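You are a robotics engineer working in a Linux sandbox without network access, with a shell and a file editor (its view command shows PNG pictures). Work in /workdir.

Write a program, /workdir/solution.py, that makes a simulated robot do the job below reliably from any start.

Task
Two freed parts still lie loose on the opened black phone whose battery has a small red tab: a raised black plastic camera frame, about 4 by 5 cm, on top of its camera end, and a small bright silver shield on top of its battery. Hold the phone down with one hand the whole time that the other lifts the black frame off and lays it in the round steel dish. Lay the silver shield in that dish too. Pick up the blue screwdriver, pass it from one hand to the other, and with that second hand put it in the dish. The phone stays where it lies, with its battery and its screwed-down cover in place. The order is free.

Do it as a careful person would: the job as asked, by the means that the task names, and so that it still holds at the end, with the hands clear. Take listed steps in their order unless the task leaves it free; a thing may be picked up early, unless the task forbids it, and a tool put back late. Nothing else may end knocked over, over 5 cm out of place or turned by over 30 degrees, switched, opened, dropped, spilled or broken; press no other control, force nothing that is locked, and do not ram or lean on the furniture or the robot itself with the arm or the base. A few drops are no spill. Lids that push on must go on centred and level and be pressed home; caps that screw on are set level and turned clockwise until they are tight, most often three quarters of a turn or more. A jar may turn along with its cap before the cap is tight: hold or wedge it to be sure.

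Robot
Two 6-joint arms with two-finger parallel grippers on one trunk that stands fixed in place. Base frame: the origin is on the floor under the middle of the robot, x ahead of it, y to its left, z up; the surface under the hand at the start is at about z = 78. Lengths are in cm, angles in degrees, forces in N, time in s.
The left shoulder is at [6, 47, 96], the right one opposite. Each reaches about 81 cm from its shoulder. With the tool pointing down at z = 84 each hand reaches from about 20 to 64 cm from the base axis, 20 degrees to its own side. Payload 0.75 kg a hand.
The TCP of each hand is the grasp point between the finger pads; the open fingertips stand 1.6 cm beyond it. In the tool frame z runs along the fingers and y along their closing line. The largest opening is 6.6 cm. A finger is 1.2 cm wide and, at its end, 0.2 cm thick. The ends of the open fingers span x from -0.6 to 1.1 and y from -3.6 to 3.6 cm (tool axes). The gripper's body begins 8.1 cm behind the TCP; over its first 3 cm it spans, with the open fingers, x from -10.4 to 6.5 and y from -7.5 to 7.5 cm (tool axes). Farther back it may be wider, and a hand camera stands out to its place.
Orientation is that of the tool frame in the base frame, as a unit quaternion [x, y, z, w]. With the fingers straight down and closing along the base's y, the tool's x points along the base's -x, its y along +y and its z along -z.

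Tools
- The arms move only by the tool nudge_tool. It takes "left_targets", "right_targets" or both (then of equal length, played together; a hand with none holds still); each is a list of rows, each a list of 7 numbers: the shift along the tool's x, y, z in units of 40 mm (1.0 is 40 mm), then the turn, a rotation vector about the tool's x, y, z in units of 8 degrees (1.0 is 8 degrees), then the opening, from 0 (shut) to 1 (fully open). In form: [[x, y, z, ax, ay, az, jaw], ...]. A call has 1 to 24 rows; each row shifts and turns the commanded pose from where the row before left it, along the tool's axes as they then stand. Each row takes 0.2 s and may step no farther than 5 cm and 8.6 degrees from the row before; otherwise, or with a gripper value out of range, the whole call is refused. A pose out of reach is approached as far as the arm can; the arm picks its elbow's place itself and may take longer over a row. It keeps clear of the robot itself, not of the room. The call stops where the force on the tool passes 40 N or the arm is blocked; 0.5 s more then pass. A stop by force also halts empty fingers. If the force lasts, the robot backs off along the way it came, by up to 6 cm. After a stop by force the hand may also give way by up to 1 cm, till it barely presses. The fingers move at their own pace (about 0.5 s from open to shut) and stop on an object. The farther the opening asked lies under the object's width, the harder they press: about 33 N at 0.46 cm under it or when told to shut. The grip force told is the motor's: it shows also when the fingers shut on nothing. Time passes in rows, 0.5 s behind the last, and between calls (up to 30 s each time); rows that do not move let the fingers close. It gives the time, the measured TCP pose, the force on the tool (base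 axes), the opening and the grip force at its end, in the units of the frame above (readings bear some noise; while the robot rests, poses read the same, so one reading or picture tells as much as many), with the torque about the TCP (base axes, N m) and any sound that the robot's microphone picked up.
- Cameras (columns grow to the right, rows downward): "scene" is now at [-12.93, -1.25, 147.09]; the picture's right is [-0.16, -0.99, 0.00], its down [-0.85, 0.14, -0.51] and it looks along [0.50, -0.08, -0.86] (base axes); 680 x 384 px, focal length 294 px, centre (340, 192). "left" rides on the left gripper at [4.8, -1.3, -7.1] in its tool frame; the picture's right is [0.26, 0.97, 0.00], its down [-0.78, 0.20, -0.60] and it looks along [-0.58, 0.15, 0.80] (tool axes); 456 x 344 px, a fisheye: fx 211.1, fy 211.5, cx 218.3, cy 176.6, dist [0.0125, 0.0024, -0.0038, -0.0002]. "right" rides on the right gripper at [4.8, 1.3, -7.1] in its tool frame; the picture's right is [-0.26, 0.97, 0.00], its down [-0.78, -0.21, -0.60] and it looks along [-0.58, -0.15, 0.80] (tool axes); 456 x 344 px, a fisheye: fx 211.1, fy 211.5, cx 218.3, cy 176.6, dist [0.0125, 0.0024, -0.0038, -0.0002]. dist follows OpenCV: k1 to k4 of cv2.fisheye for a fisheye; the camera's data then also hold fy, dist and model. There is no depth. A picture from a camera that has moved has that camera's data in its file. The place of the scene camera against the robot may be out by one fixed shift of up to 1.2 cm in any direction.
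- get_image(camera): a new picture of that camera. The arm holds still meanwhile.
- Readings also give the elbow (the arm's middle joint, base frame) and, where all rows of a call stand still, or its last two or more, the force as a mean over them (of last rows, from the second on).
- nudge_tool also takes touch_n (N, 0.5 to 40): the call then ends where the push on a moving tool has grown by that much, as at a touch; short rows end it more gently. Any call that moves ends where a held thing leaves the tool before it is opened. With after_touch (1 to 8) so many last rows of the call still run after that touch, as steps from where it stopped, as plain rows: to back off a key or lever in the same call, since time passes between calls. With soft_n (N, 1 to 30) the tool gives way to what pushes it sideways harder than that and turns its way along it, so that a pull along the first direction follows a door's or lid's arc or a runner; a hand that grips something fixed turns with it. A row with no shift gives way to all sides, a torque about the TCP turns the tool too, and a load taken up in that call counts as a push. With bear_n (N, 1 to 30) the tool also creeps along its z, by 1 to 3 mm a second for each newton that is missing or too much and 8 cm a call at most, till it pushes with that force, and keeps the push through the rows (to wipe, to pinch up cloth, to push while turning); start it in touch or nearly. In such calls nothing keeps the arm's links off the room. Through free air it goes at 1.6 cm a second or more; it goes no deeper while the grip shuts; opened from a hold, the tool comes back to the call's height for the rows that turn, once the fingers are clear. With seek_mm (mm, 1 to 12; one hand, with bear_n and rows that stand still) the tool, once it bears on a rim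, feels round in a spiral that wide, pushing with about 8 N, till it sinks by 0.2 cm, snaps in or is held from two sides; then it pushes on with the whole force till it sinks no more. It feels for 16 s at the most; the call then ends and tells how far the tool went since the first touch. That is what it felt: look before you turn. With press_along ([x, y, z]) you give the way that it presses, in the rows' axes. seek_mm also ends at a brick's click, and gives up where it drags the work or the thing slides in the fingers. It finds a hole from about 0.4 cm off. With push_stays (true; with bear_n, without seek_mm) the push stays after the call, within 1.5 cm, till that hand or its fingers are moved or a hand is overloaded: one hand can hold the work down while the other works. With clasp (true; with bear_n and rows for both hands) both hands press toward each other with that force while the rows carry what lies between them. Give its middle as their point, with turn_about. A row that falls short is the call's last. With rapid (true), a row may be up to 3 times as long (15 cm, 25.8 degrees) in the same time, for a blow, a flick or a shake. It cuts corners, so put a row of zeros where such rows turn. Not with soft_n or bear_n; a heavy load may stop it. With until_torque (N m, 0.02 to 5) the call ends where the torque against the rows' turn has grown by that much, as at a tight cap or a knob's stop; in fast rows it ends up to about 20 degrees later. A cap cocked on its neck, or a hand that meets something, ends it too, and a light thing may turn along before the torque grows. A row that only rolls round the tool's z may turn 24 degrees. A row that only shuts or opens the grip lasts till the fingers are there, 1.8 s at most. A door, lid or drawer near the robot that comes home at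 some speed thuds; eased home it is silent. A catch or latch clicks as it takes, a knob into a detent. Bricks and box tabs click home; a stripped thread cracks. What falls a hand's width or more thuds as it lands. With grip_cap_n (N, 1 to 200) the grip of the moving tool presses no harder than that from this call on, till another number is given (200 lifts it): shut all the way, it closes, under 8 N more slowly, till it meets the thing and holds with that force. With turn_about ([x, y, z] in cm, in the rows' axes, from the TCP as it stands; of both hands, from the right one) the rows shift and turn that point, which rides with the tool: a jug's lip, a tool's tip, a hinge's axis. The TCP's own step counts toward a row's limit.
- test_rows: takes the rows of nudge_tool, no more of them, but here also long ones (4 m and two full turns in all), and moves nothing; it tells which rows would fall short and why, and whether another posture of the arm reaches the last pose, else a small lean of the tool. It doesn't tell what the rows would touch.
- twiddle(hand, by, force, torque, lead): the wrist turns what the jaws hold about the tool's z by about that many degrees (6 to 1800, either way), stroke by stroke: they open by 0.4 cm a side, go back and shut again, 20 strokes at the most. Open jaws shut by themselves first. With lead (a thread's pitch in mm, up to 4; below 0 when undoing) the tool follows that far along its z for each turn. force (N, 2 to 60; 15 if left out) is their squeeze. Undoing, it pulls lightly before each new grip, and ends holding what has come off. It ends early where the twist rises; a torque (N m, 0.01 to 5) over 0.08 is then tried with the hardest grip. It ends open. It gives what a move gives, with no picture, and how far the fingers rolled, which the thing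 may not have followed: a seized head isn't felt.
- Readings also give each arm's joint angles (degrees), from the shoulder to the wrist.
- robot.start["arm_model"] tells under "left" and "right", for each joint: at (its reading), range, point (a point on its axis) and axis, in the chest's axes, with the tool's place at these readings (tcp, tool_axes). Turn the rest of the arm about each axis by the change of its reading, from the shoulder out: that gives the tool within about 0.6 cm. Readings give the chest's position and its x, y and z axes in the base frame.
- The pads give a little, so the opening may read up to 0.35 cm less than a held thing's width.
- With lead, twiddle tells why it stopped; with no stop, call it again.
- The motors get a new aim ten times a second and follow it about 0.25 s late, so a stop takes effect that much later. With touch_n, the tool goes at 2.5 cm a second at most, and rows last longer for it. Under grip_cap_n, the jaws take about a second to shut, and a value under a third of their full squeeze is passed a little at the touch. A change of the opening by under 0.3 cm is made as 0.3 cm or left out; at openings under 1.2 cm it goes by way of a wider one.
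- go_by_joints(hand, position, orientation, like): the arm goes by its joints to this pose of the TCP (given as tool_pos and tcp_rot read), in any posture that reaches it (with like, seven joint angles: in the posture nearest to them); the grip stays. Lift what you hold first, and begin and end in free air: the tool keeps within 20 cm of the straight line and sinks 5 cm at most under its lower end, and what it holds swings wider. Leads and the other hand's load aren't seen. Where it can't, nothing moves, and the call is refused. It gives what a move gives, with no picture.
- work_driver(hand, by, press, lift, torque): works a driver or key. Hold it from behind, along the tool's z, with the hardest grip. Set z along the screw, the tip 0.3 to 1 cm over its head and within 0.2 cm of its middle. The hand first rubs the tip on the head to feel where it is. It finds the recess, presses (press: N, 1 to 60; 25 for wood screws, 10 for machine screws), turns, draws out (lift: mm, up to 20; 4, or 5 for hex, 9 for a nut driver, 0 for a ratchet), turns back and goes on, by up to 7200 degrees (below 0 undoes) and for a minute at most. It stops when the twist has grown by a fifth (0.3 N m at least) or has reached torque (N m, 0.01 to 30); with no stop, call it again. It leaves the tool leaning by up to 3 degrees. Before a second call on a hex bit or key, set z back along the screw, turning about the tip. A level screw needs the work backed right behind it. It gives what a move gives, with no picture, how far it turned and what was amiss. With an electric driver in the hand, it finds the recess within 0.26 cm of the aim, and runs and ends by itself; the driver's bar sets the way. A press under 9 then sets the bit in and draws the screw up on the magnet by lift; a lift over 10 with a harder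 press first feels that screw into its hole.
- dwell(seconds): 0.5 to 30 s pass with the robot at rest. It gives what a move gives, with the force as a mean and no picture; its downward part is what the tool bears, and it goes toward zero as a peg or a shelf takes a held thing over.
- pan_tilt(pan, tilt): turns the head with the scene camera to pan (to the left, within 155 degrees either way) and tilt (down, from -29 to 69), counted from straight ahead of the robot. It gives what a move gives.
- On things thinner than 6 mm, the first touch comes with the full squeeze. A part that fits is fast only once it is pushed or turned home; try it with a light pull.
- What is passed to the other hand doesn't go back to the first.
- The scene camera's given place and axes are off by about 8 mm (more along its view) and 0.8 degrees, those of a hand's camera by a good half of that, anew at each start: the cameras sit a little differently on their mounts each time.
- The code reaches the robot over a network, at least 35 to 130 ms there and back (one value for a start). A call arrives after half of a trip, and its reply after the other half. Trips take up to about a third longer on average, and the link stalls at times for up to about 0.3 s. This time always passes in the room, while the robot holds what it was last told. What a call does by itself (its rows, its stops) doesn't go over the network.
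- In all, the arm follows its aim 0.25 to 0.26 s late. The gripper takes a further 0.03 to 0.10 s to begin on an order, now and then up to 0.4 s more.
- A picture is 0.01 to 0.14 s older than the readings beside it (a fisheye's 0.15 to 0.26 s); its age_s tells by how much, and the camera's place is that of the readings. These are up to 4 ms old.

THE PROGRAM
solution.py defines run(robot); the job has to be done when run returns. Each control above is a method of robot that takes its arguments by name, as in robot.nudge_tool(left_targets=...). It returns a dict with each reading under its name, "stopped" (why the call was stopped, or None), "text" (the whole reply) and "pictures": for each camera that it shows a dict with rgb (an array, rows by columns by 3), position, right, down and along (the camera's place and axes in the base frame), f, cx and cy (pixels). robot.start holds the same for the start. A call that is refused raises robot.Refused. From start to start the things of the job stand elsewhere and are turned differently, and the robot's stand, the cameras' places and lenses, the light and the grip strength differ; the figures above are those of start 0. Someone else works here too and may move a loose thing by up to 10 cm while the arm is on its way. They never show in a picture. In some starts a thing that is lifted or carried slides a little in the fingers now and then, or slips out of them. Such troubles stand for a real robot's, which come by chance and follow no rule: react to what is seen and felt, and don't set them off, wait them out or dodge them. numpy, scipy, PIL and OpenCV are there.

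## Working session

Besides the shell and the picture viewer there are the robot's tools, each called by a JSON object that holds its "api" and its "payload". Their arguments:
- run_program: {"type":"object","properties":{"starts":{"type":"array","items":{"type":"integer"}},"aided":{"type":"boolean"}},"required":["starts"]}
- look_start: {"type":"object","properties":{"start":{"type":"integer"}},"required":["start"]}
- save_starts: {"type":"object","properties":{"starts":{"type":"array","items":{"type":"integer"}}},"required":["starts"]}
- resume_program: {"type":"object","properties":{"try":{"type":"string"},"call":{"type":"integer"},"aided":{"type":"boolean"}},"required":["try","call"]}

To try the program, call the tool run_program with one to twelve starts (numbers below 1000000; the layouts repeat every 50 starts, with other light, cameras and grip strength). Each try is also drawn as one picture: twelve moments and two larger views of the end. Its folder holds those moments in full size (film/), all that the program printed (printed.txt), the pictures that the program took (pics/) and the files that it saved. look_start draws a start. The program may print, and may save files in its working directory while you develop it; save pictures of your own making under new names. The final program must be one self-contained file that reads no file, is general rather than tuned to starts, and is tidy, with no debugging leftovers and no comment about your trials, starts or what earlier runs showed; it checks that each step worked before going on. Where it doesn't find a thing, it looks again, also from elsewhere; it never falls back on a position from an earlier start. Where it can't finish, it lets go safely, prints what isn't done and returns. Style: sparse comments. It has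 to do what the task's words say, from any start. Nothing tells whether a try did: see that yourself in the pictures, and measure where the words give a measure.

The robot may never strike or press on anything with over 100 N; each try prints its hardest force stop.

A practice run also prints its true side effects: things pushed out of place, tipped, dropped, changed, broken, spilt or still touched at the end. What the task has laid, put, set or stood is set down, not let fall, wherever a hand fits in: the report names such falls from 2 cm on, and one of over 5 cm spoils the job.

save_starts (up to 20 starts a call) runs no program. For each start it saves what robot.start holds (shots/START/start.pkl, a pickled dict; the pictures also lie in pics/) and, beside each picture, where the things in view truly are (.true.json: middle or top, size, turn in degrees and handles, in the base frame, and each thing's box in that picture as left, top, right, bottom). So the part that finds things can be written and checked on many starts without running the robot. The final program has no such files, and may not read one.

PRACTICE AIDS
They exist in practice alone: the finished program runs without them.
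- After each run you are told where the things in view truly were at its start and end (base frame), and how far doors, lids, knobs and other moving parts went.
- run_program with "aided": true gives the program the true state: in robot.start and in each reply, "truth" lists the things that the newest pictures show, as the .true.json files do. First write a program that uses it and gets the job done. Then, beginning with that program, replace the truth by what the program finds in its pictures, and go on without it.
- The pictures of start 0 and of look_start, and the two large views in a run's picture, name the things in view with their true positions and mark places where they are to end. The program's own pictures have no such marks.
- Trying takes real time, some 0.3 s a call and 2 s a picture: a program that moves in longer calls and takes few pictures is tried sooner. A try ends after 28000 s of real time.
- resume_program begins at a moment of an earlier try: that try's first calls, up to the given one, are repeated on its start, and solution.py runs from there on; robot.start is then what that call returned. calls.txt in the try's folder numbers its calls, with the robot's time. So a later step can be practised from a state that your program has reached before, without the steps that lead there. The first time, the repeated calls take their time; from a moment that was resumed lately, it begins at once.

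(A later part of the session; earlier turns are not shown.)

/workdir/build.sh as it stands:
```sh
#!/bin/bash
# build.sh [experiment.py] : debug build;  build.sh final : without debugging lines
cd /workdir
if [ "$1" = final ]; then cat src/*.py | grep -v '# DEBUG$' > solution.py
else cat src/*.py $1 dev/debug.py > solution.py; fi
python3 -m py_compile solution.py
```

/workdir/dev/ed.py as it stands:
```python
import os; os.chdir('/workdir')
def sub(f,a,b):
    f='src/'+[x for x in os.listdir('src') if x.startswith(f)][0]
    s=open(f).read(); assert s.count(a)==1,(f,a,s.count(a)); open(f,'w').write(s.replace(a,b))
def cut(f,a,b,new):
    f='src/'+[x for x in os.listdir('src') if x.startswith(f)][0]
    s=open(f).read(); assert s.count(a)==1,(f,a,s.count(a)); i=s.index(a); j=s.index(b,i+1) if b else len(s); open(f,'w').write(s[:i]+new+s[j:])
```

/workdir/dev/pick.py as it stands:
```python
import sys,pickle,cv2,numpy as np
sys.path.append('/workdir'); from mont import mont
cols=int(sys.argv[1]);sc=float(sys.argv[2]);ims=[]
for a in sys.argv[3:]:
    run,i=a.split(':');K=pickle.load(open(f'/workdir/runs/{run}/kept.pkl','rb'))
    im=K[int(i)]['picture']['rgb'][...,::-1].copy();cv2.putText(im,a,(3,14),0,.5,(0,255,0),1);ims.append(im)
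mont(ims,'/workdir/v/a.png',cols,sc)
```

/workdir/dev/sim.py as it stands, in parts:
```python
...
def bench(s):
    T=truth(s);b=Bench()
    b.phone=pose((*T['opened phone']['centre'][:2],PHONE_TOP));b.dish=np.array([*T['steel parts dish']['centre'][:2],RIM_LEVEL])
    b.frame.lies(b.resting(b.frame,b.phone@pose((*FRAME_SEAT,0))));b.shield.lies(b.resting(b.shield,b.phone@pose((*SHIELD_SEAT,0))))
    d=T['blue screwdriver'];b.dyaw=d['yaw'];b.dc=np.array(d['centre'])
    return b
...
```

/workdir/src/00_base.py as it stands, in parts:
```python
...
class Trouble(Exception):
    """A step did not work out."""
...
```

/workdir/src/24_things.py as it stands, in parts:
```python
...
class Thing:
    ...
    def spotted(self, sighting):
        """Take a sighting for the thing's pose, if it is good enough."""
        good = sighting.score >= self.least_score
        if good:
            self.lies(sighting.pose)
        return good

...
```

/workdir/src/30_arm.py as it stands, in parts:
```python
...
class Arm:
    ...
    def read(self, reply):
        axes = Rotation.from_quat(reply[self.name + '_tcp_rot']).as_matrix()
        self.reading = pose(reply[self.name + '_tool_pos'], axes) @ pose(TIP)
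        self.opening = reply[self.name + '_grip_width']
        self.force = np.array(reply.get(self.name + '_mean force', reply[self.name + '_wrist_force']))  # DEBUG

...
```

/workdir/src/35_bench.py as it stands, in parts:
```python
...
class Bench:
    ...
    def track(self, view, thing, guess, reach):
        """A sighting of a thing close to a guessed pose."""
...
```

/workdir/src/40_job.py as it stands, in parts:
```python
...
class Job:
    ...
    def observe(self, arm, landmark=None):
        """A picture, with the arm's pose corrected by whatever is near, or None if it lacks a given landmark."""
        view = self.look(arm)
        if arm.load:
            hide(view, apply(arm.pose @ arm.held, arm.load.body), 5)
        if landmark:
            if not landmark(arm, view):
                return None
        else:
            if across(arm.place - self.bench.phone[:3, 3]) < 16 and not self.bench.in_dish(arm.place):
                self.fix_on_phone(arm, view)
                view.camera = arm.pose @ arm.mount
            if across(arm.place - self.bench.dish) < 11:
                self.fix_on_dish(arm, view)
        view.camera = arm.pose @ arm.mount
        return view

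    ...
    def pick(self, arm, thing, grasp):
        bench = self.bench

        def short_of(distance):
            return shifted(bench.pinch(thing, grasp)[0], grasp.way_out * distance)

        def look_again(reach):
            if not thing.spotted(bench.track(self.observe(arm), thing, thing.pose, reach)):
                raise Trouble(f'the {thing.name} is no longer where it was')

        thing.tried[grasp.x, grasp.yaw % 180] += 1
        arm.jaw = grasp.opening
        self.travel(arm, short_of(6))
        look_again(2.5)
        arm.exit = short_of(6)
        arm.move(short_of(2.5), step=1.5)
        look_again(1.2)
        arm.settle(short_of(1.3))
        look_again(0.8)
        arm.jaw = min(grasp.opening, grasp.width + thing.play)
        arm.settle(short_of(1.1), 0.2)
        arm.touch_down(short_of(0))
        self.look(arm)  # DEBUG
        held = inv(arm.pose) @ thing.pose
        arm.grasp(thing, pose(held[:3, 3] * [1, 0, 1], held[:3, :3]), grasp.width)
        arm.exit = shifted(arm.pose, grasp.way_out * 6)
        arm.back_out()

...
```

{"api": "run_program", "payload": {"starts": [21,68,29,30,32,33], "aided": true}}

```text
start 21: the program ran to its end; ended at 128 s after 91 calls; force stops 0; side effects: none; picture: runs/042_start21/film.png
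truly, at the start (base frame, cm): opened phone middle [36.0, 5.0, 78.4], turned -90.0 degrees; camera frame middle [40.9, 4.5, 78.9], turned -90.0 degrees; steel parts dish middle [55.3, -6.8, 80.1], turned -36.0 degrees; shield can middle [34.5, 5.0, 78.8], turned -90.0 degrees; blue screwdriver middle [36.7, -2.9, 78.5], turned 68.0 degrees; phone battery middle [35.1, 5.0, 78.5], turned -90.0 degrees; board cover middle [41.1, 5.0, 78.6], turned -90.0 degrees; usb plug middle [71.1, 15.0, 79.1], turned -90.0 degrees; charger switch middle [74.8, 15.0, 82.0], turned to -9.0 degrees (shut -9.0, open 9.0)
truly, at the end (base frame, cm): opened phone middle [36.0, 5.1, 78.4], turned -90.0 degrees; camera frame middle [40.9, 4.6, 78.9], turned -90.0 degrees; steel parts dish middle [55.3, -6.8, 80.1], turned -36.0 degrees; shield can middle [55.4, -6.6, 78.5], turned -64.0 degrees; blue screwdriver middle [36.7, -2.9, 78.5], turned 68.0 degrees; phone battery middle [35.1, 5.1, 78.5], turned -90.0 degrees; board cover middle [41.1, 5.0, 78.6], turned -90.0 degrees
truly, parts that move: charger switch turns from -9 (shut) to 9 (open) degrees: -9 at the start, -9 to -9 on the way, -9 at the end; phone power button slides from 0 (shut) to 1 (open) mm: -0 at the start, -0 to -0 on the way, -0 at the end; heater knob turns from 0 (shut) to 120 (open) degrees: 0 at the start, 0 to 0 on the way, 0 at the end
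Trouble: the silver shield is no longer where it was.

start 68: the program crashed; ended at 42 s after 25 calls; force stops 0; side effects: none; picture: runs/042_start68/film.png
truly, at the start (base frame, cm): opened phone middle [36.0, 5.0, 78.4], turned -90.0 degrees; camera frame middle [40.9, 4.5, 78.9], turned -90.0 degrees; steel parts dish middle [57.8, 4.8, 80.1], turned -80.0 degrees; shield can middle [34.5, 5.0, 78.8], turned -90.0 degrees; blue screwdriver middle [27.5, -15.0, 78.5], turned 52.0 degrees; phone battery middle [35.1, 5.0, 78.5], turned -90.0 degrees; board cover middle [41.1, 5.0, 78.6], turned -90.0 degrees
truly, at the end (base frame, cm): opened phone middle [36.1, 4.7, 78.4], turned -90.0 degrees; camera frame middle [41.0, 4.2, 78.9], turned -90.0 degrees; steel parts dish middle [57.8, 4.8, 80.1], turned -80.0 degrees; shield can middle [34.6, 5.0, 78.8], turned -90.0 degrees; blue screwdriver middle [27.5, -15.0, 78.5], turned 52.0 degrees; phone battery middle [35.2, 4.7, 78.5], turned -90.0 degrees; board cover middle [41.2, 4.8, 78.6], turned -90.0 degrees; customer's board middle [75.0, 1.0, 78.1], turned -90.0 degrees; small plastic cup middle [70.5, -16.0, 80.0], turned -90.0 degrees; customer's battery middle [75.0, -8.5, 78.2], turned -84.0 degrees; bench charger middle [77.1, 15.0, 79.8], turned -90.0 degrees
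Traceback (most recent call last):
  File "solution.py", line 1597, in run
    _run(SPY)
    ~~~~^^^^^
  File "solution.py", line 1544, in run
    Job(robot).run()
    ~~~~~~~~~~~~~~^^
  File "solution.py", line 1549, in _only_shield
    arm = self.fetch(self.bench.shield)
  File "solution.py", line 1371, in fetch
    self.pick(arm, thing, grasp)
    ~~~~~~~~~^^^^^^^^^^^^^^^^^^^
  File "solution.py", line 1411, in pick
    arm.back_out()
    ~~~~~~~~~~~~^^
  File "solution.py", line 830, in back_out
    self.move(way, step=0.8)
    ~~~~~~~~~^^^^^^^^^^^^^^^
  File "solution.py", line 821, in move
    self.play(commands, rest=2)
    ~~~~~~~~~^^^^^^^^^^^^^^^^^^
  File "solution.py", line 809, in play
    self.note(reply)
    ~~~~~~~~~^^^^^^^
  File "solution.py", line 675, in note
    raise Trouble(trouble)
<run_path>.Trouble: the silver shield slipped out of the left hand

start 29: the program ran to its end; ended at 450 s after 249 calls; force stops 1, the hardest at 40 N; side effects: none; picture: runs/042_start29/film.png
truly, at the start (base frame, cm): opened phone middle [36.0, 15.0, 78.4], turned -90.0 degrees; camera frame middle [40.9, 14.5, 78.9], turned -90.0 degrees; steel parts dish middle [60.9, 9.2, 80.1], turned -29.0 degrees; shield can middle [34.5, 15.0, 78.8], turned -90.0 degrees; blue screwdriver middle [24.1, 2.8, 78.5], turned 7.0 degrees; phone battery middle [35.1, 15.0, 78.5], turned -90.0 degrees; board cover middle [41.1, 15.0, 78.6], turned -90.0 degrees; small plastic cup middle [70.5, -6.0, 80.0], turned -90.0 degrees; usb plug middle [71.1, 25.0, 79.1], turned -90.0 degrees; charger switch middle [74.8, 25.0, 82.0], turned to -9.0 degrees (shut -9.0, open 9.0); tape scrap middle [72.6, 48.2, 78.1], turned -175.0 degrees
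truly, at the end (base frame, cm): opened phone middle [36.0, 15.0, 78.4], turned -90.0 degrees; camera frame middle [40.9, 14.5, 78.9], turned -90.0 degrees; steel parts dish middle [60.9, 9.2, 80.1], turned -29.0 degrees; shield can middle [55.7, -5.7, 78.1], turned -166.0 degrees; blue screwdriver middle [24.1, 2.8, 78.5], turned 7.0 degrees; phone battery middle [35.1, 15.0, 78.5], turned -90.0 degrees; board cover middle [41.1, 15.0, 78.6], turned -90.0 degrees
truly, parts that move: charger switch turns from -9 (shut) to 9 (open) degrees: -9 at the start, -9 to -9 on the way, -9 at the end; heater knob turns from 0 (shut) to 120 (open) degrees: 0 at the start, 0 to 0 on the way, 0 at the end
Trouble: the right hand missed the silver shield (opening 0.0 cm).
Trouble: the right hand missed the silver shield (opening 0.03 cm).
Trouble: the right hand missed the silver shield (opening 0.0 cm).
Trouble: the right hand missed the silver shield (opening 0.0 cm).
Trouble: the right hand missed the silver shield (opening 0.0 cm).
Trouble: the right hand missed the silver shield (opening 0.0 cm).
Trouble: the right hand missed the silver shield (opening 0.0 cm).
Trouble: the right hand missed the silver shield (opening 0.0 cm).

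start 30: the program ran to its end; ended at 102 s after 63 calls; force stops 0; side effects: none; picture: runs/042_start30/film.png
truly, at the start (base frame, cm): opened phone middle [41.0, 10.0, 78.4], turned -90.0 degrees; camera frame middle [45.9, 9.5, 78.9], turned -90.0 degrees; steel parts dish middle [65.1, 8.1, 80.1], turned 21.0 degrees; shield can middle [39.5, 10.0, 78.8], turned -90.0 degrees; blue screwdriver middle [41.4, -8.0, 78.5], turned -47.0 degrees; phone battery middle [40.1, 10.0, 78.5], turned -90.0 degrees; board cover middle [46.1, 10.0, 78.6], turned -90.0 degrees
truly, at the end (base frame, cm): opened phone middle [41.1, 9.8, 78.4], turned -90.0 degrees; camera frame middle [46.0, 9.3, 78.9], turned -90.0 degrees; steel parts dish middle [65.0, 8.1, 80.1], turned 20.0 degrees; shield can middle [63.7, 8.5, 78.5], turned 67.0 degrees; blue screwdriver middle [41.4, -8.0, 78.5], turned -47.0 degrees; phone battery middle [40.2, 9.8, 78.5], turned -90.0 degrees; board cover middle [46.2, 9.8, 78.6], turned -90.0 degrees
truly, parts that move: top bench drawer unit drawer slides from 0 (shut) to 273 (open) mm: 0 at the start, 0 to 0 on the way, 0 at the end; heater knob turns from 0 (shut) to 120 (open) degrees: 0 at the start, 0 to 0 on the way, 0 at the end; charger switch turns from -9 (shut) to 9 (open) degrees: -9 at the start, -9 to -9 on the way, -9 at the end

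start 32: the program ran to its end; ended at 110 s after 66 calls; force stops 0; side effects: none; picture: runs/042_start32/film.png
truly, at the start (base frame, cm): opened phone middle [36.0, 5.0, 78.4], turned -90.0 degrees; camera frame middle [40.9, 4.5, 78.9], turned -90.0 degrees; steel parts dish middle [59.1, 3.0, 80.1], turned -173.0 degrees; shield can middle [34.5, 5.0, 78.8], turned -90.0 degrees; blue screwdriver middle [39.7, -2.8, 78.5], turned 116.0 degrees; phone battery middle [35.1, 5.0, 78.5], turned -90.0 degrees; board cover middle [41.1, 5.0, 78.6], turned -90.0 degrees; small plastic cup middle [70.5, -16.0, 80.0], turned -90.0 degrees; usb plug middle [71.1, 15.0, 79.1], turned -90.0 degrees
truly, at the end (base frame, cm): opened phone middle [36.1, 4.9, 78.4], turned -90.0 degrees; camera frame middle [40.9, 4.4, 78.9], turned -90.0 degrees; steel parts dish middle [59.1, 3.0, 80.1], turned -173.0 degrees; shield can middle [58.7, 3.2, 78.5], turned -122.0 degrees; blue screwdriver middle [39.7, -2.8, 78.5], turned 116.0 degrees; phone battery middle [35.2, 4.9, 78.5], turned -90.0 degrees; board cover middle [41.2, 4.9, 78.6], turned -90.0 degrees
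truly, parts that move: charger switch turns from -9 (shut) to 9 (open) degrees: -9 at the start, -9 to -9 on the way, -9 at the end; phone power button slides from 0 (shut) to 1 (open) mm: -0 at the start, -0 to -0 on the way, -0 at the end; heater knob turns from 0 (shut) to 120 (open) degrees: 0 at the start, 0 to 0 on the way, 0 at the end

start 33: the program ran to its end; ended at 308 s after 210 calls; force stops 0; side effects: none; picture: runs/042_start33/film.png
truly, at the start (base frame, cm): opened phone middle [41.0, 5.0, 78.4], turned -90.0 degrees; camera frame middle [45.9, 4.5, 78.9], turned -90.0 degrees; steel parts dish middle [60.5, 3.3, 80.1], turned -17.0 degrees; shield can middle [39.5, 5.0, 78.8], turned -90.0 degrees; blue screwdriver middle [40.1, -3.8, 78.5], turned 66.0 degrees; phone battery middle [40.1, 5.0, 78.5], turned -90.0 degrees; board cover middle [46.1, 5.0, 78.6], turned -90.0 degrees
truly, at the end (base frame, cm): opened phone middle [41.0, 4.9, 78.4], turned -90.0 degrees; camera frame middle [45.7, 4.5, 78.9], turned -90.0 degrees; steel parts dish middle [60.2, 3.3, 80.1], turned -16.0 degrees; shield can middle [57.4, 5.5, 78.5], turned -129.0 degrees; blue screwdriver middle [40.1, -3.8, 78.5], turned 66.0 degrees; phone battery middle [40.1, 4.9, 78.5], turned -90.0 degrees; board cover middle [46.1, 4.9, 78.6], turned -90.0 degrees
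truly, parts that move: phone power button slides from 0 (shut) to 1 (open) mm: -0 at the start, -0 to -0 on the way, -0 at the end; charger switch turns from -9 (shut) to 9 (open) degrees: -9 at the start, -9 to -9 on the way, -9 at the end
Trouble: the silver shield is no longer where it was.
Trouble: the silver shield is no longer where it was.
Trouble: the silver shield is no longer where it was.
Trouble: the silver shield is no longer where it was.
```

```bash
cd /workdir && sed -n '/drop at/,$p' runs/042_start29/log.txt | grep -vE "phone quality|dish quality" | cut -c1-190 | head -75
```

```text
 25 drop at (-3, -8.5)
 26 move left to [57.76  0.66 88.  ] off [-1.24  1.06 -0.55] 0.3 F [-19.67  22.71  -1.34] w 1.75 effort inf
 27 jaw left 3.25 3.25
 28 jaw left 6.6 6.54
 29 move left to [54.54  3.07 85.  ] off [-0.    0.26 -0.87] 0.7 F [ 14.04 -12.94  -5.45] w 6.54 effort 0.0
 31 pic 6 left
 31 fix left slip [ 0.12 -0.53 -0.44] dish [60.47  8.79 82.3 ]
 31 track silver shield [58.84 -3.67 78.05] 98 up [0. 0.] score 3.54 ERR [ 0.38 -0.02 -0.05] yaw 182 (tilt 180)
 31 track silver shield [58.84 -3.67 78.05] -82 up [0. 0.] score 3.54 ERR [ 0.38 -0.02 -0.05] yaw 2 (tilt 180)
 31 grasp left silver shield inf None
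 32 move left to [ 28.  30. 100.] off [-0.23  0.01  0.39] 1.5 F [10.34 -8.54  2.79] w 6.54 effort 0.03
 33 jaw right 6.6 6.6
 34 move right to [57.29 -4.93 85.  ] off [-0.23  0.17  0.08] 0.8 F [-14.43 -11.26   2.13] w 6.6 effort 0.08
 36 pic 7 right
 36 track silver shield [58.94 -2.75 78.05] 102 up [0. 0.] score 3.57 ERR [ 0.48  0.89 -0.05] yaw 186 (tilt 180)
 36 track silver shield [58.94 -2.75 78.05] -78 up [0. 0.] score 3.57 ERR [ 0.48  0.89 -0.05] yaw 5 (tilt 180)
 36 grasp right silver shield 18.8 Grasp(x=0, yaw=270, pitch=45, width=3.6, opening=5.4, way_out=array([0., 0., 1.]))
 37 move right to [59.27 -2.68 84.34] off [-0.14  0.18  0.06] 0.1 F [-12.95 -14.56   3.43] w 5.41 effort 0.8
 39 pic 8 right
 39 track silver shield [58.85 -2.98 78.05] 104 up [0. 0.] score 3.49 ERR [ 0.39  0.66 -0.05] yaw 188 (tilt 180)
 40 move right to [59.18 -2.9  80.84] off [-0.23  0.19  0.12] 0.5 F [1.97 3.55 4.34] w 5.41 effort 0.49
 42 pic 9 right
 42 track silver shield [58.95 -2.81 78.05] 107 up [0. 0.] score 3.18 ERR [ 0.49  0.83 -0.05] yaw 191 (tilt 180)
 43 move right to [59.27 -2.71 79.64] off [-0.19  0.26  0.04] 0.5 F [1.36 3.42 4.57] w 5.41 effort 0.41
 44 move right to [59.27 -2.71 79.64] off [-0.15  0.09 -0.16] 0.5 F [1.46 2.74 3.73] w 5.41 effort 0.41
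 46 pic 10 right
 46 track silver shield [58.98 -2.66 78.05] 109 up [0. 0.] score 2.88 ERR [ 0.52  0.98 -0.05] yaw 193 (tilt 180)
 47 move right to [59.3  -2.55 79.44] off [0.03 0.19 0.15] 0.3 F [ 9.18 11.77 -3.16] w 4.52 effort 0.37
 48 move right to [59.3  -2.55 78.39] off [-0.05  0.12  0.35] 0.4 F [-5.96 -4.31  8.8 ] w 4.52 effort 0.38
 49 press right [0.01 0.17 0.4 ] F [-10.4  -8.9  11.1]
 51 pic 11 right
 52 jaw right 0 0.0
 53 jaw right 4.8 4.71
 53 TROUBLE the right hand missed the silver shield (opening 0.0 cm)
 55 move right to [59.18 -2.9  84.34] off [-0.08 -0.1  -0.85] 1.0 F [ 2.82  2.06 -8.15] w 4.76 effort 0.54
 56 move right to [ 28. -30. 100.] off [-0.2   0.02  0.31] 1.3 F [8.6  8.15 2.09] w 4.76 effort 0.02
 57 jaw left 6.6 6.54
 58 move left to [55.33  0.76 85.  ] off [-0.04  0.2  -0.21] 0.4 F [-15.13  12.98   1.08] w 6.54 effort 0.2
 60 pic 12 left
 60 fix left slip [ 0.12 -0.53 -0.47] dish [60.41  8.66 82.3 ]
 60 track silver shield [58.43 -4.7  78.05] 94 up [0. 0.] score 3.57 ERR [ 0.27 -0.06 -0.05] yaw 182 (tilt 180)
 60 track silver shield [58.43 -4.7  78.05] -86 up [0. 0.] score 3.57 ERR [ 0.27 -0.06 -0.05] yaw 2 (tilt 180)
 60 grasp left silver shield inf None
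 61 move left to [ 28.  30. 100.] off [-0.01  0.03  0.37] 1.3 F [10.07 -8.34  2.94] w 6.54 effort 0.03
 62 jaw right 6.6 6.56
 63 move right to [56.88 -5.96 85.  ] off [-0.04 -0.32 -0.49] 0.5 F [-13.92 -10.03   2.5 ] w 6.56 effort 0.0
 65 pic 13 right
 65 track silver shield [58.61 -3.7  78.05] 98 up [0. 0.] score 3.69 ERR [ 0.45  0.94 -0.05] yaw 186 (tilt 180)
 65 track silver shield [58.61 -3.7  78.05] -82 up [0. 0.] score 3.69 ERR [ 0.45  0.94 -0.05] yaw 6 (tilt 180)
 65 grasp right silver shield 18.7 Grasp(x=0, yaw=270, pitch=45, width=3.6, opening=5.4, way_out=array([0., 0., 1.]))
 66 move right to [58.94 -3.66 84.34] off [ 0.18  0.06 -0.09] 0.2 F [-14.69 -17.92   2.45] w 5.37 effort 0.65
 68 pic 14 right
 68 track silver shield [58.43 -4.01 78.05] 99 up [0. 0.] score 3.66 ERR [ 0.27  0.63 -0.05] yaw 187 (tilt 180)
 69 move right to [58.77 -3.96 80.84] off [ 0.06  0.14 -0.02] 0.4 F [1.97 3.71 4.51] w 5.37 effort 0.4
 71 pic 15 right
 71 track silver shield [58.55 -3.85 78.05] 101 up [0. 0.] score 3.3 ERR [ 0.39  0.79 -0.05] yaw 189 (tilt 180)
 72 move right to [58.88 -3.79 79.64] off [ 0.07 -0.09 -0.12] 0.4 F [1.77 3.5  4.02] w 5.37 effort 0.36
 74 pic 16 right
 74 track silver shield [58.67 -3.76 78.05] 104 up [0. 0.] score 3.19 ERR [ 0.51  0.89 -0.05] yaw 192 (tilt 180)
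 75 move right to [59.   -3.67 79.44] off [ 0.01 -0.3  -0.7 ] 0.6 F [13.99 16.55 -6.76] w 4.56 effort 0.28
 76 move right to [59.   -3.67 79.44] off [-0.01 -0.21 -0.69] 0.3 F [14.82 16.02 -8.5 ] w 4.56 effort 0.28
 77 move right to [59.01 -3.5  79.99] off [-0.15 -0.28 -0.55] 0.7 F [ 0.53 -1.02 -8.19] w 4.56 effort 0.31
 78 move right to [59.   -3.67 78.39] off [-0.02  0.15  0.4 ] 0.1 F [-12.4  -13.53   5.77] w 4.56 effort 0.29
 79 press right [0.07 0.3  0.42] F [-10.1 -10.5   8.5]
 81 pic 17 right
 82 jaw right 0 0.03
 83 jaw right 4.8 4.79
 83 TROUBLE the right hand missed the silver shield (opening 0.03 cm)
 85 move right to [58.77 -3.96 84.34] off [-0.02 -0.17 -0.11] 0.4 F [ 4.04  3.26 -8.12] w 4.83 effort 0.43
 86 move right to [ 28. -30. 100.] off [-0.21 -0.15  0.3 ] 1.4 F [8.91 8.05 1.69] w 4.83 effort 0.02
 87 jaw left 6.6 6.54
 88 move left to [55.07 -0.29 85.  ] off [-0.1   0.2  -0.43] 0.7 F [-13.77  15.85   3.04] w 6.54 effort 0.11
 90 pic 18 left
 90 fix left slip [ 0.12 -0.53 -0.34] dish [60.25  8.58 82.3 ]
 90 track silver shield [57.57 -4.91 78.05] 94 up [0. 0.] score 3.74 ERR [ 0.11  0.03 -0.05] yaw 181 (tilt 180)
```

```bash
cd /workdir && sed -n '/drop at/,$p' runs/042_start33/log.txt | grep -E "TROUBLE|grasp|jaw right 0|jaw left 0|lay |track|pic" | awk '!s[$1 $2]++' | cut -c1-150 | head -70
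```

```text
 31 pic 6 left
 31 track silver shield [50.51  4.32 78.05] 132 up [0. 0.] score 2.94 ERR [-0.1  -0.45 -0.05] yaw 180 (tilt 180)
 34 pic 7 left
 34 track silver shield [56.73  0.18 78.76] 141 up [0.07 0.37] score 1.52 ERR [ 6.42 -4.5   0.66] yaw 188 (tilt 180)
 37 pic 8 left
 37 track silver shield [49.43  6.79 78.4 ] 75 up [0.02 0.36] score 0.28 ERR [-1.18  2.02  0.3 ] yaw 123 (tilt 180)
 40 pic 9 left
 40 track silver shield [50.74  5.07 78.05] 113 up [0. 0.] score 1.54 ERR [ 0.13  0.3  -0.05] yaw 161 (tilt 180)
 43 pic 10 left
 43 track silver shield [60.04  1.9  78.25] 109 up [0. 0.] score 0.55 ERR [ 9.72 -2.78  0.15] yaw 157 (tilt 180)
 46 pic 11 left
 46 track silver shield [55.9   1.79 78.76] 124 up [0.08 0.37] score 1.56 ERR [ 5.51 -3.36  0.66] yaw 171 (tilt 180)
 49 pic 12 left
 49 track silver shield [36.64 -1.66 78.05] 37 up [0. 0.] score 0.46 ERR [-13.97  -6.43  -0.05] yaw 85 (tilt 180)
 49 grasp left silver shield 3.9 Grasp(x=0, yaw=180, pitch=30, width=1.8, opening=3.6, way_out=array([0., 0., 1.]))
 52 pic 13 left
 52 track silver shield [50.63  4.71 78.05] 134 up [0. 0.] score 2.89 ERR [ 0.02 -0.06 -0.05] yaw 182 (tilt 180)
 55 pic 14 left
 55 track silver shield [50.78  4.76 78.05] 132 up [0. 0.] score 2.16 ERR [ 0.17 -0.01 -0.05] yaw 180 (tilt 180)
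 58 pic 15 left
 58 track silver shield [50.77  4.66 78.05] 134 up [0. 0.] score 1.89 ERR [ 0.16 -0.11 -0.05] yaw 182 (tilt 180)
 58 TROUBLE the silver shield is no longer where it was
 64 pic 16 left
 64 track silver shield [50.57  4.78 78.05] 133 up [0. 0.] score 2.83 ERR [-0.04  0.01 -0.05] yaw 181 (tilt 180)
 67 pic 17 left
 67 track silver shield [60.76  8.74 78.65] 169 up [ 0.07 -0.28] score 1.45 ERR [10.42  3.59  0.55] yaw 216 (tilt 180)
 70 pic 18 left
 70 track silver shield [48.02  7.72 78.75] 72 up [0. 0.] score 0.16 ERR [-2.59  2.95  0.65] yaw 120 (tilt 180)
 73 pic 19 left
 73 track silver shield [37.71 -2.55 78.05] 59 up [0. 0.] score 0.23 ERR [-12.9   -7.32  -0.05] yaw 107 (tilt 180)
 76 pic 20 left
 76 track silver shield [58.71  2.32 78.25] 101 up [0. 0.] score 0.48 ERR [ 8.37 -2.84  0.15] yaw 149 (tilt 180)
 79 pic 21 left
 79 track silver shield [64.53  3.22 78.25] 82 up [0. 0.] score 1.3 ERR [14.17 -1.9   0.15] yaw 130 (tilt 180)
 82 pic 22 left
 82 track silver shield [37.99  0.47 78.49] 120 up [ 0.19 -0.09] score 0.25 ERR [-12.62  -4.3    0.39] yaw 168 (tilt 180)
 82 grasp left silver shield 4.4 Grasp(x=0.7, yaw=180, pitch=30, width=1.8, opening=3.0, way_out=array([0., 0., 1.]))
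 85 pic 23 left
 85 track silver shield [50.67  4.77 78.05] 132 up [0. 0.] score 2.94 ERR [ 0.06  0.   -0.05] yaw 180 (tilt 180)
 88 pic 24 left
 88 track silver shield [50.71  4.72 78.05] 134 up [0. 0.] score 2.41 ERR [ 0.11 -0.05 -0.05] yaw 182 (tilt 180)
 91 pic 25 left
 91 track silver shield [50.76  4.67 78.05] 135 up [0. 0.] score 1.46 ERR [ 0.15 -0.1  -0.05] yaw 183 (tilt 180)
 91 TROUBLE the silver shield is no longer where it was
 97 pic 26 left
 97 track silver shield [50.49  4.76 78.05] 135 up [0. 0.] score 2.9 ERR [-0.12 -0.01 -0.05] yaw 183 (tilt 180)
100 pic 27 left
100 track silver shield [56.04  1.52 78.75] 129 up [0.08 0.37] score 1.47 ERR [ 5.69 -3.6   0.65] yaw 176 (tilt 180)
103 pic 28 left
103 track silver shield [47.9   6.65 78.75] 73 up [0. 0.] score 0.17 ERR [-2.71  1.88  0.65] yaw 121 (tilt 180)
106 pic 29 left
106 track silver shield [38.34 -2.87 78.05] 15 up [0. 0.] score 0.25 ERR [-12.27  -7.64  -0.05] yaw 63 (tilt 180)
109 pic 30 left
109 track silver shield [58.54  2.34 78.25] 102 up [0. 0.] score 0.45 ERR [ 8.2  -2.78  0.15] yaw 150 (tilt 180)
112 pic 31 left
112 track silver shield [64.37  2.64 78.25] 74 up [0. 0.] score 1.32 ERR [14.06 -2.46  0.15] yaw 122 (tilt 180)
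115 pic 32 left
115 track silver shield [36.81 -2.16 78.05] 14 up [0. 0.] score 0.66 ERR [-13.8   -6.93  -0.05] yaw 62 (tilt 180)
115 grasp left silver shield 4.3 Grasp(x=0, yaw=180, pitch=30, width=1.8, opening=3.6, way_out=array([0., 0., 1.]))
118 pic 33 left
118 track silver shield [50.64  4.81 78.05] 133 up [0. 0.] score 3.33 ERR [ 0.03  0.04 -0.05] yaw 181 (tilt 180)
121 pic 34 left
121 track silver shield [50.69  4.76 78.05] 134 up [0. 0.] score 2.78 ERR [ 0.08 -0.01 -0.05] yaw 182 (tilt 180)
124 pic 35 left
124 track silver shield [50.4   4.96 78.05] 134 up [0. 0.] score 0.82 ERR [-0.21  0.19 -0.05] yaw 182 (tilt 180)
124 TROUBLE the silver shield is no longer where it was
130 pic 36 left
130 track silver shield [50.49  4.76 78.05] 132 up [0. 0.] score 3.18 ERR [-0.12 -0.01 -0.05] yaw 180 (tilt 180)
133 pic 37 left
133 track silver shield [63.71  1.89 78.25] 67 up [0. 0.] score 1.29 ERR [13.5  -3.33  0.15] yaw 115 (tilt 180)
```

```bash
cd /workdir && rm -f v/a.png; python3 dev/pick.py 4 0.95 042_start29:7 042_start29:9 042_start29:10 042_start29:11 042_start33:13 042_start33:14 042_start33:15 042_start33:35; grep -E "force|call" runs/042_start29/log.txt | cut -c1-200 | head; grep -E "grasp right|press right|move right.* 78\.[0-9]*\]" runs/042_start29/log.txt | cut -c1-170
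```

```text
167    [call 167] nudge_tool stops so far: 1, the hardest at 40 N / stopped in row 4 (right hand): the force on the tool passed its limit at 40 N (the readings are from after the stop); the commanded 
168    [call 168] nudge_tool stops so far: 1, the hardest at 40 N
169    [call 169] dwell stops so far: 1, the hardest at 40 N
170    [call 170] nudge_tool stops so far: 1, the hardest at 40 N
171    [call 171] nudge_tool stops so far: 1, the hardest at 40 N
172    [call 172] nudge_tool stops so far: 1, the hardest at 40 N
173    [call 173] nudge_tool stops so far: 1, the hardest at 40 N
174    [call 174] dwell stops so far: 1, the hardest at 40 N
176    [call 176] nudge_tool stops so far: 1, the hardest at 40 N
177    [call 177] nudge_tool stops so far: 1, the hardest at 40 N
 36 grasp right silver shield 18.8 Grasp(x=0, yaw=270, pitch=45, width=3.6, opening=5.4, way_out=array([0., 0., 1.]))
 48 move right to [59.3  -2.55 78.39] off [-0.05  0.12  0.35] 0.4 F [-5.96 -4.31  8.8 ] w 4.52 effort 0.38
 49 press right [0.01 0.17 0.4 ] F [-10.4  -8.9  11.1]
 65 grasp right silver shield 18.7 Grasp(x=0, yaw=270, pitch=45, width=3.6, opening=5.4, way_out=array([0., 0., 1.]))
 78 move right to [59.   -3.67 78.39] off [-0.02  0.15  0.4 ] 0.1 F [-12.4  -13.53   5.77] w 4.56 effort 0.29
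 79 press right [0.07 0.3  0.42] F [-10.1 -10.5   8.5]
 95 grasp right silver shield 18.4 Grasp(x=0, yaw=270, pitch=45, width=3.6, opening=5.4, way_out=array([0., 0., 1.]))
106 move right to [58.21 -3.94 78.39] off [0.04 0.02 0.31] 0.5 F [-13.09 -11.99   9.75] w 4.54 effort 0.23
107 press right [0.09 0.12 0.36] F [-0.4  4.2 11.1]
123 grasp right silver shield 18.9 Grasp(x=0, yaw=270, pitch=45, width=3.6, opening=5.4, way_out=array([0., 0., 1.]))
134 move right to [57.78 -4.78 78.39] off [0.17 0.04 0.31] 0.2 F [-10.92 -10.94   7.75] w 4.51 effort 0.35
135 press right [0.24 0.19 0.38] F [-4.1 -1.7 10. ]
151 grasp right silver shield 19.4 Grasp(x=0, yaw=270, pitch=45, width=3.6, opening=5.4, way_out=array([0., 0., 1.]))
162 move right to [57.26 -5.15 78.39] off [0.12 0.02 0.29] 0.5 F [2.13 3.65 5.93] w 4.56 effort 0.19
163 press right [0.09 0.04 0.3 ] F [-11.2 -12.2  11.7]
180 grasp right silver shield 20.1 Grasp(x=0, yaw=270, pitch=45, width=3.6, opening=5.4, way_out=array([0., 0., 1.]))
191 move right to [56.86 -5.12 78.39] off [ 0.12 -0.04  0.33] 0.5 F [-8.59 -8.78  7.85] w 4.51 effort 1.3
192 press right [0.13 0.08 0.35] F [-4.6 -5.6  8.2]
208 grasp right silver shield 20.8 Grasp(x=0, yaw=90, pitch=45, width=3.6, opening=5.4, way_out=array([0., 0., 1.]))
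219 move right to [56.61 -6.69 78.39] off [ 0.05 -0.01  0.28] 0.4 F [-11.86 -10.7    8.75] w 4.49 effort 0.99
220 press right [0.12 0.09 0.32] F [-14.9 -13.4  12.8]
231 grasp right silver shield 21.5 Grasp(x=0, yaw=270, pitch=40, width=3.6, opening=5.4, way_out=array([0., 0., 1.]))
242 move right to [56.41 -4.18 78.36] off [0.11 0.09 0.36] 0.3 F [-11.87 -11.01   7.9 ] w 4.52 effort 0.75
243 press right [0.21 0.13 0.38] F [-2.6 -0.9  9.3]
```

View /workdir/v/a.png

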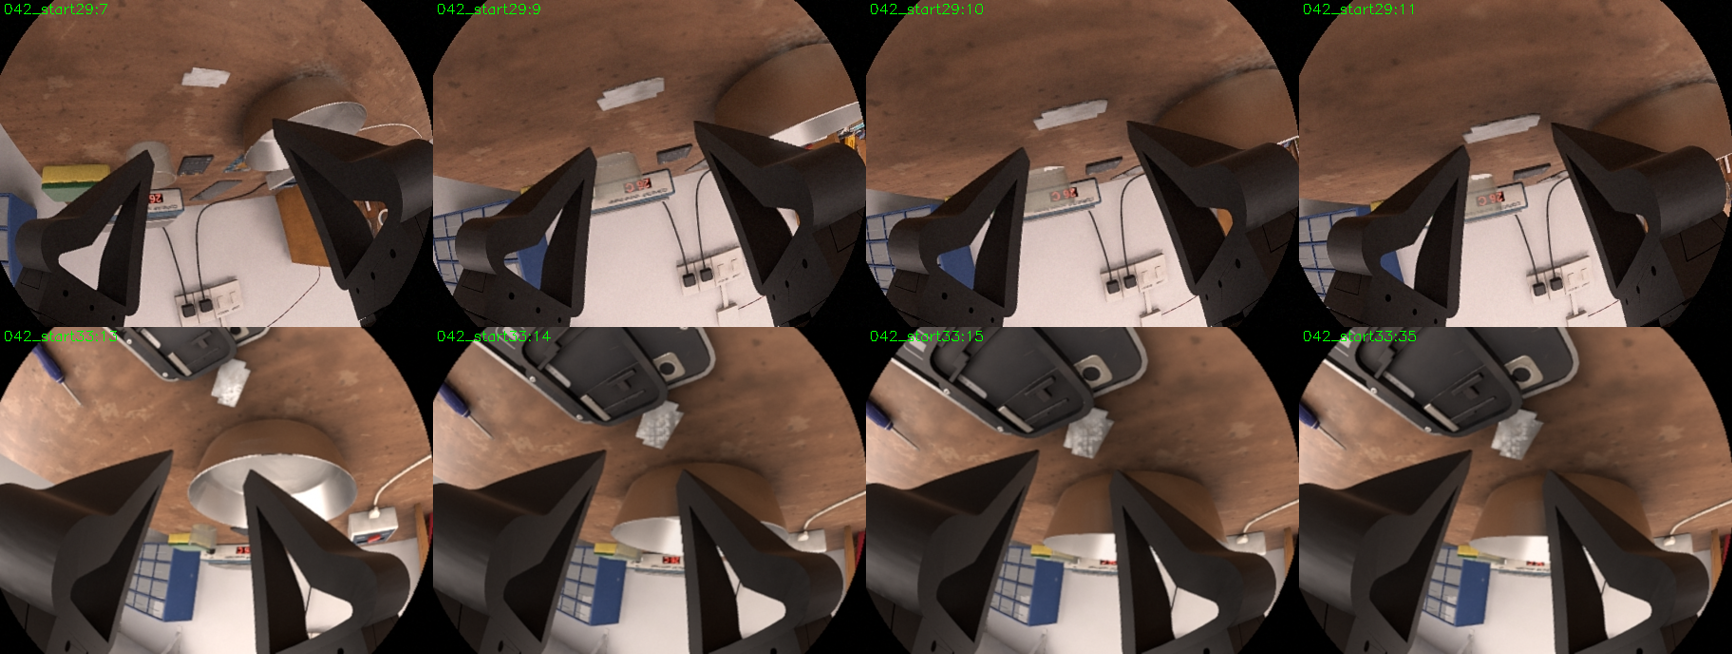

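```bash
cd /workdir && grep -E "^ *(16[0-9]|170) " runs/042_start29/log.txt | cut -c1-420; sed -n 165,168p runs/042_start29/calls.txt | cut -c1-900
```

```text
160 pic 34 right
160 track silver shield [56.93 -5.22 78.05] 101 up [0. 0.] score 3.24 ERR [ 0.47  0.92 -0.05] yaw 190 (tilt 180)
161 move right to [57.26 -5.15 79.44] off [ 0.1   0.13 -0.05] 0.3 F [10.46 13.07 -5.45] w 4.54 effort 0.16
162 move right to [57.26 -5.15 78.39] off [0.12 0.02 0.29] 0.5 F [2.13 3.65 5.93] w 4.56 effort 0.19
163 press right [0.09 0.04 0.3 ] F [-11.2 -12.2  11.7]
165 pic 35 right
167    [call 167] nudge_tool stops so far: 1, the hardest at 40 N / stopped in row 4 (right hand): the force on the tool passed its limit at 40 N (the readings are from after the stop); the commanded pose is now the measured one
168    [call 168] nudge_tool stops so far: 1, the hardest at 40 N
168 jaw right 4.8 4.79
168 TROUBLE the right hand missed the silver shield (opening 0.0 cm)
169    [call 169] dwell stops so far: 1, the hardest at 40 N
170    [call 170] nudge_tool stops so far: 1, the hardest at 40 N
170 move right to [57.1  -5.48 84.34] off [-0.05 -0.15 -0.47] 0.6 F [ 1.17  0.26 -8.32] w 4.81 effort 0.09
165 291.1 s get_image
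166 297.8 s nudge_tool
167 299.4 s nudge_tool
168 301.1 s nudge_tool
```

```bash
cd /workdir && python3 - <<'E'
exec(open('/workdir/dev/ed.py').read())
sub('40','''            if not thing.spotted(bench.track(self.observe(arm), thing, thing.pose, reach)):
                raise Trouble(f'the {thing.name} is no longer where it was')
''','''            sighting = bench.track(self.observe(arm), thing, thing.pose, reach)
            if not thing.spotted(sighting) and sighting.score < thing.least_score * leniency:
                raise Trouble(f'the {thing.name} is no longer where it was')
''')
sub('40','def look_again(reach):','def look_again(reach, leniency):')
sub('40','look_again(2.5)','look_again(2.5, 1)')
sub('40','look_again(1.2)','look_again(1.2, 0.5)')
sub('40','look_again(0.8)','look_again(0.8, 0.3)')
sub('40','self.bench.dish) < 11:','self.bench.dish) < 14:')
E
./build.sh
```

```text
(no output)
```

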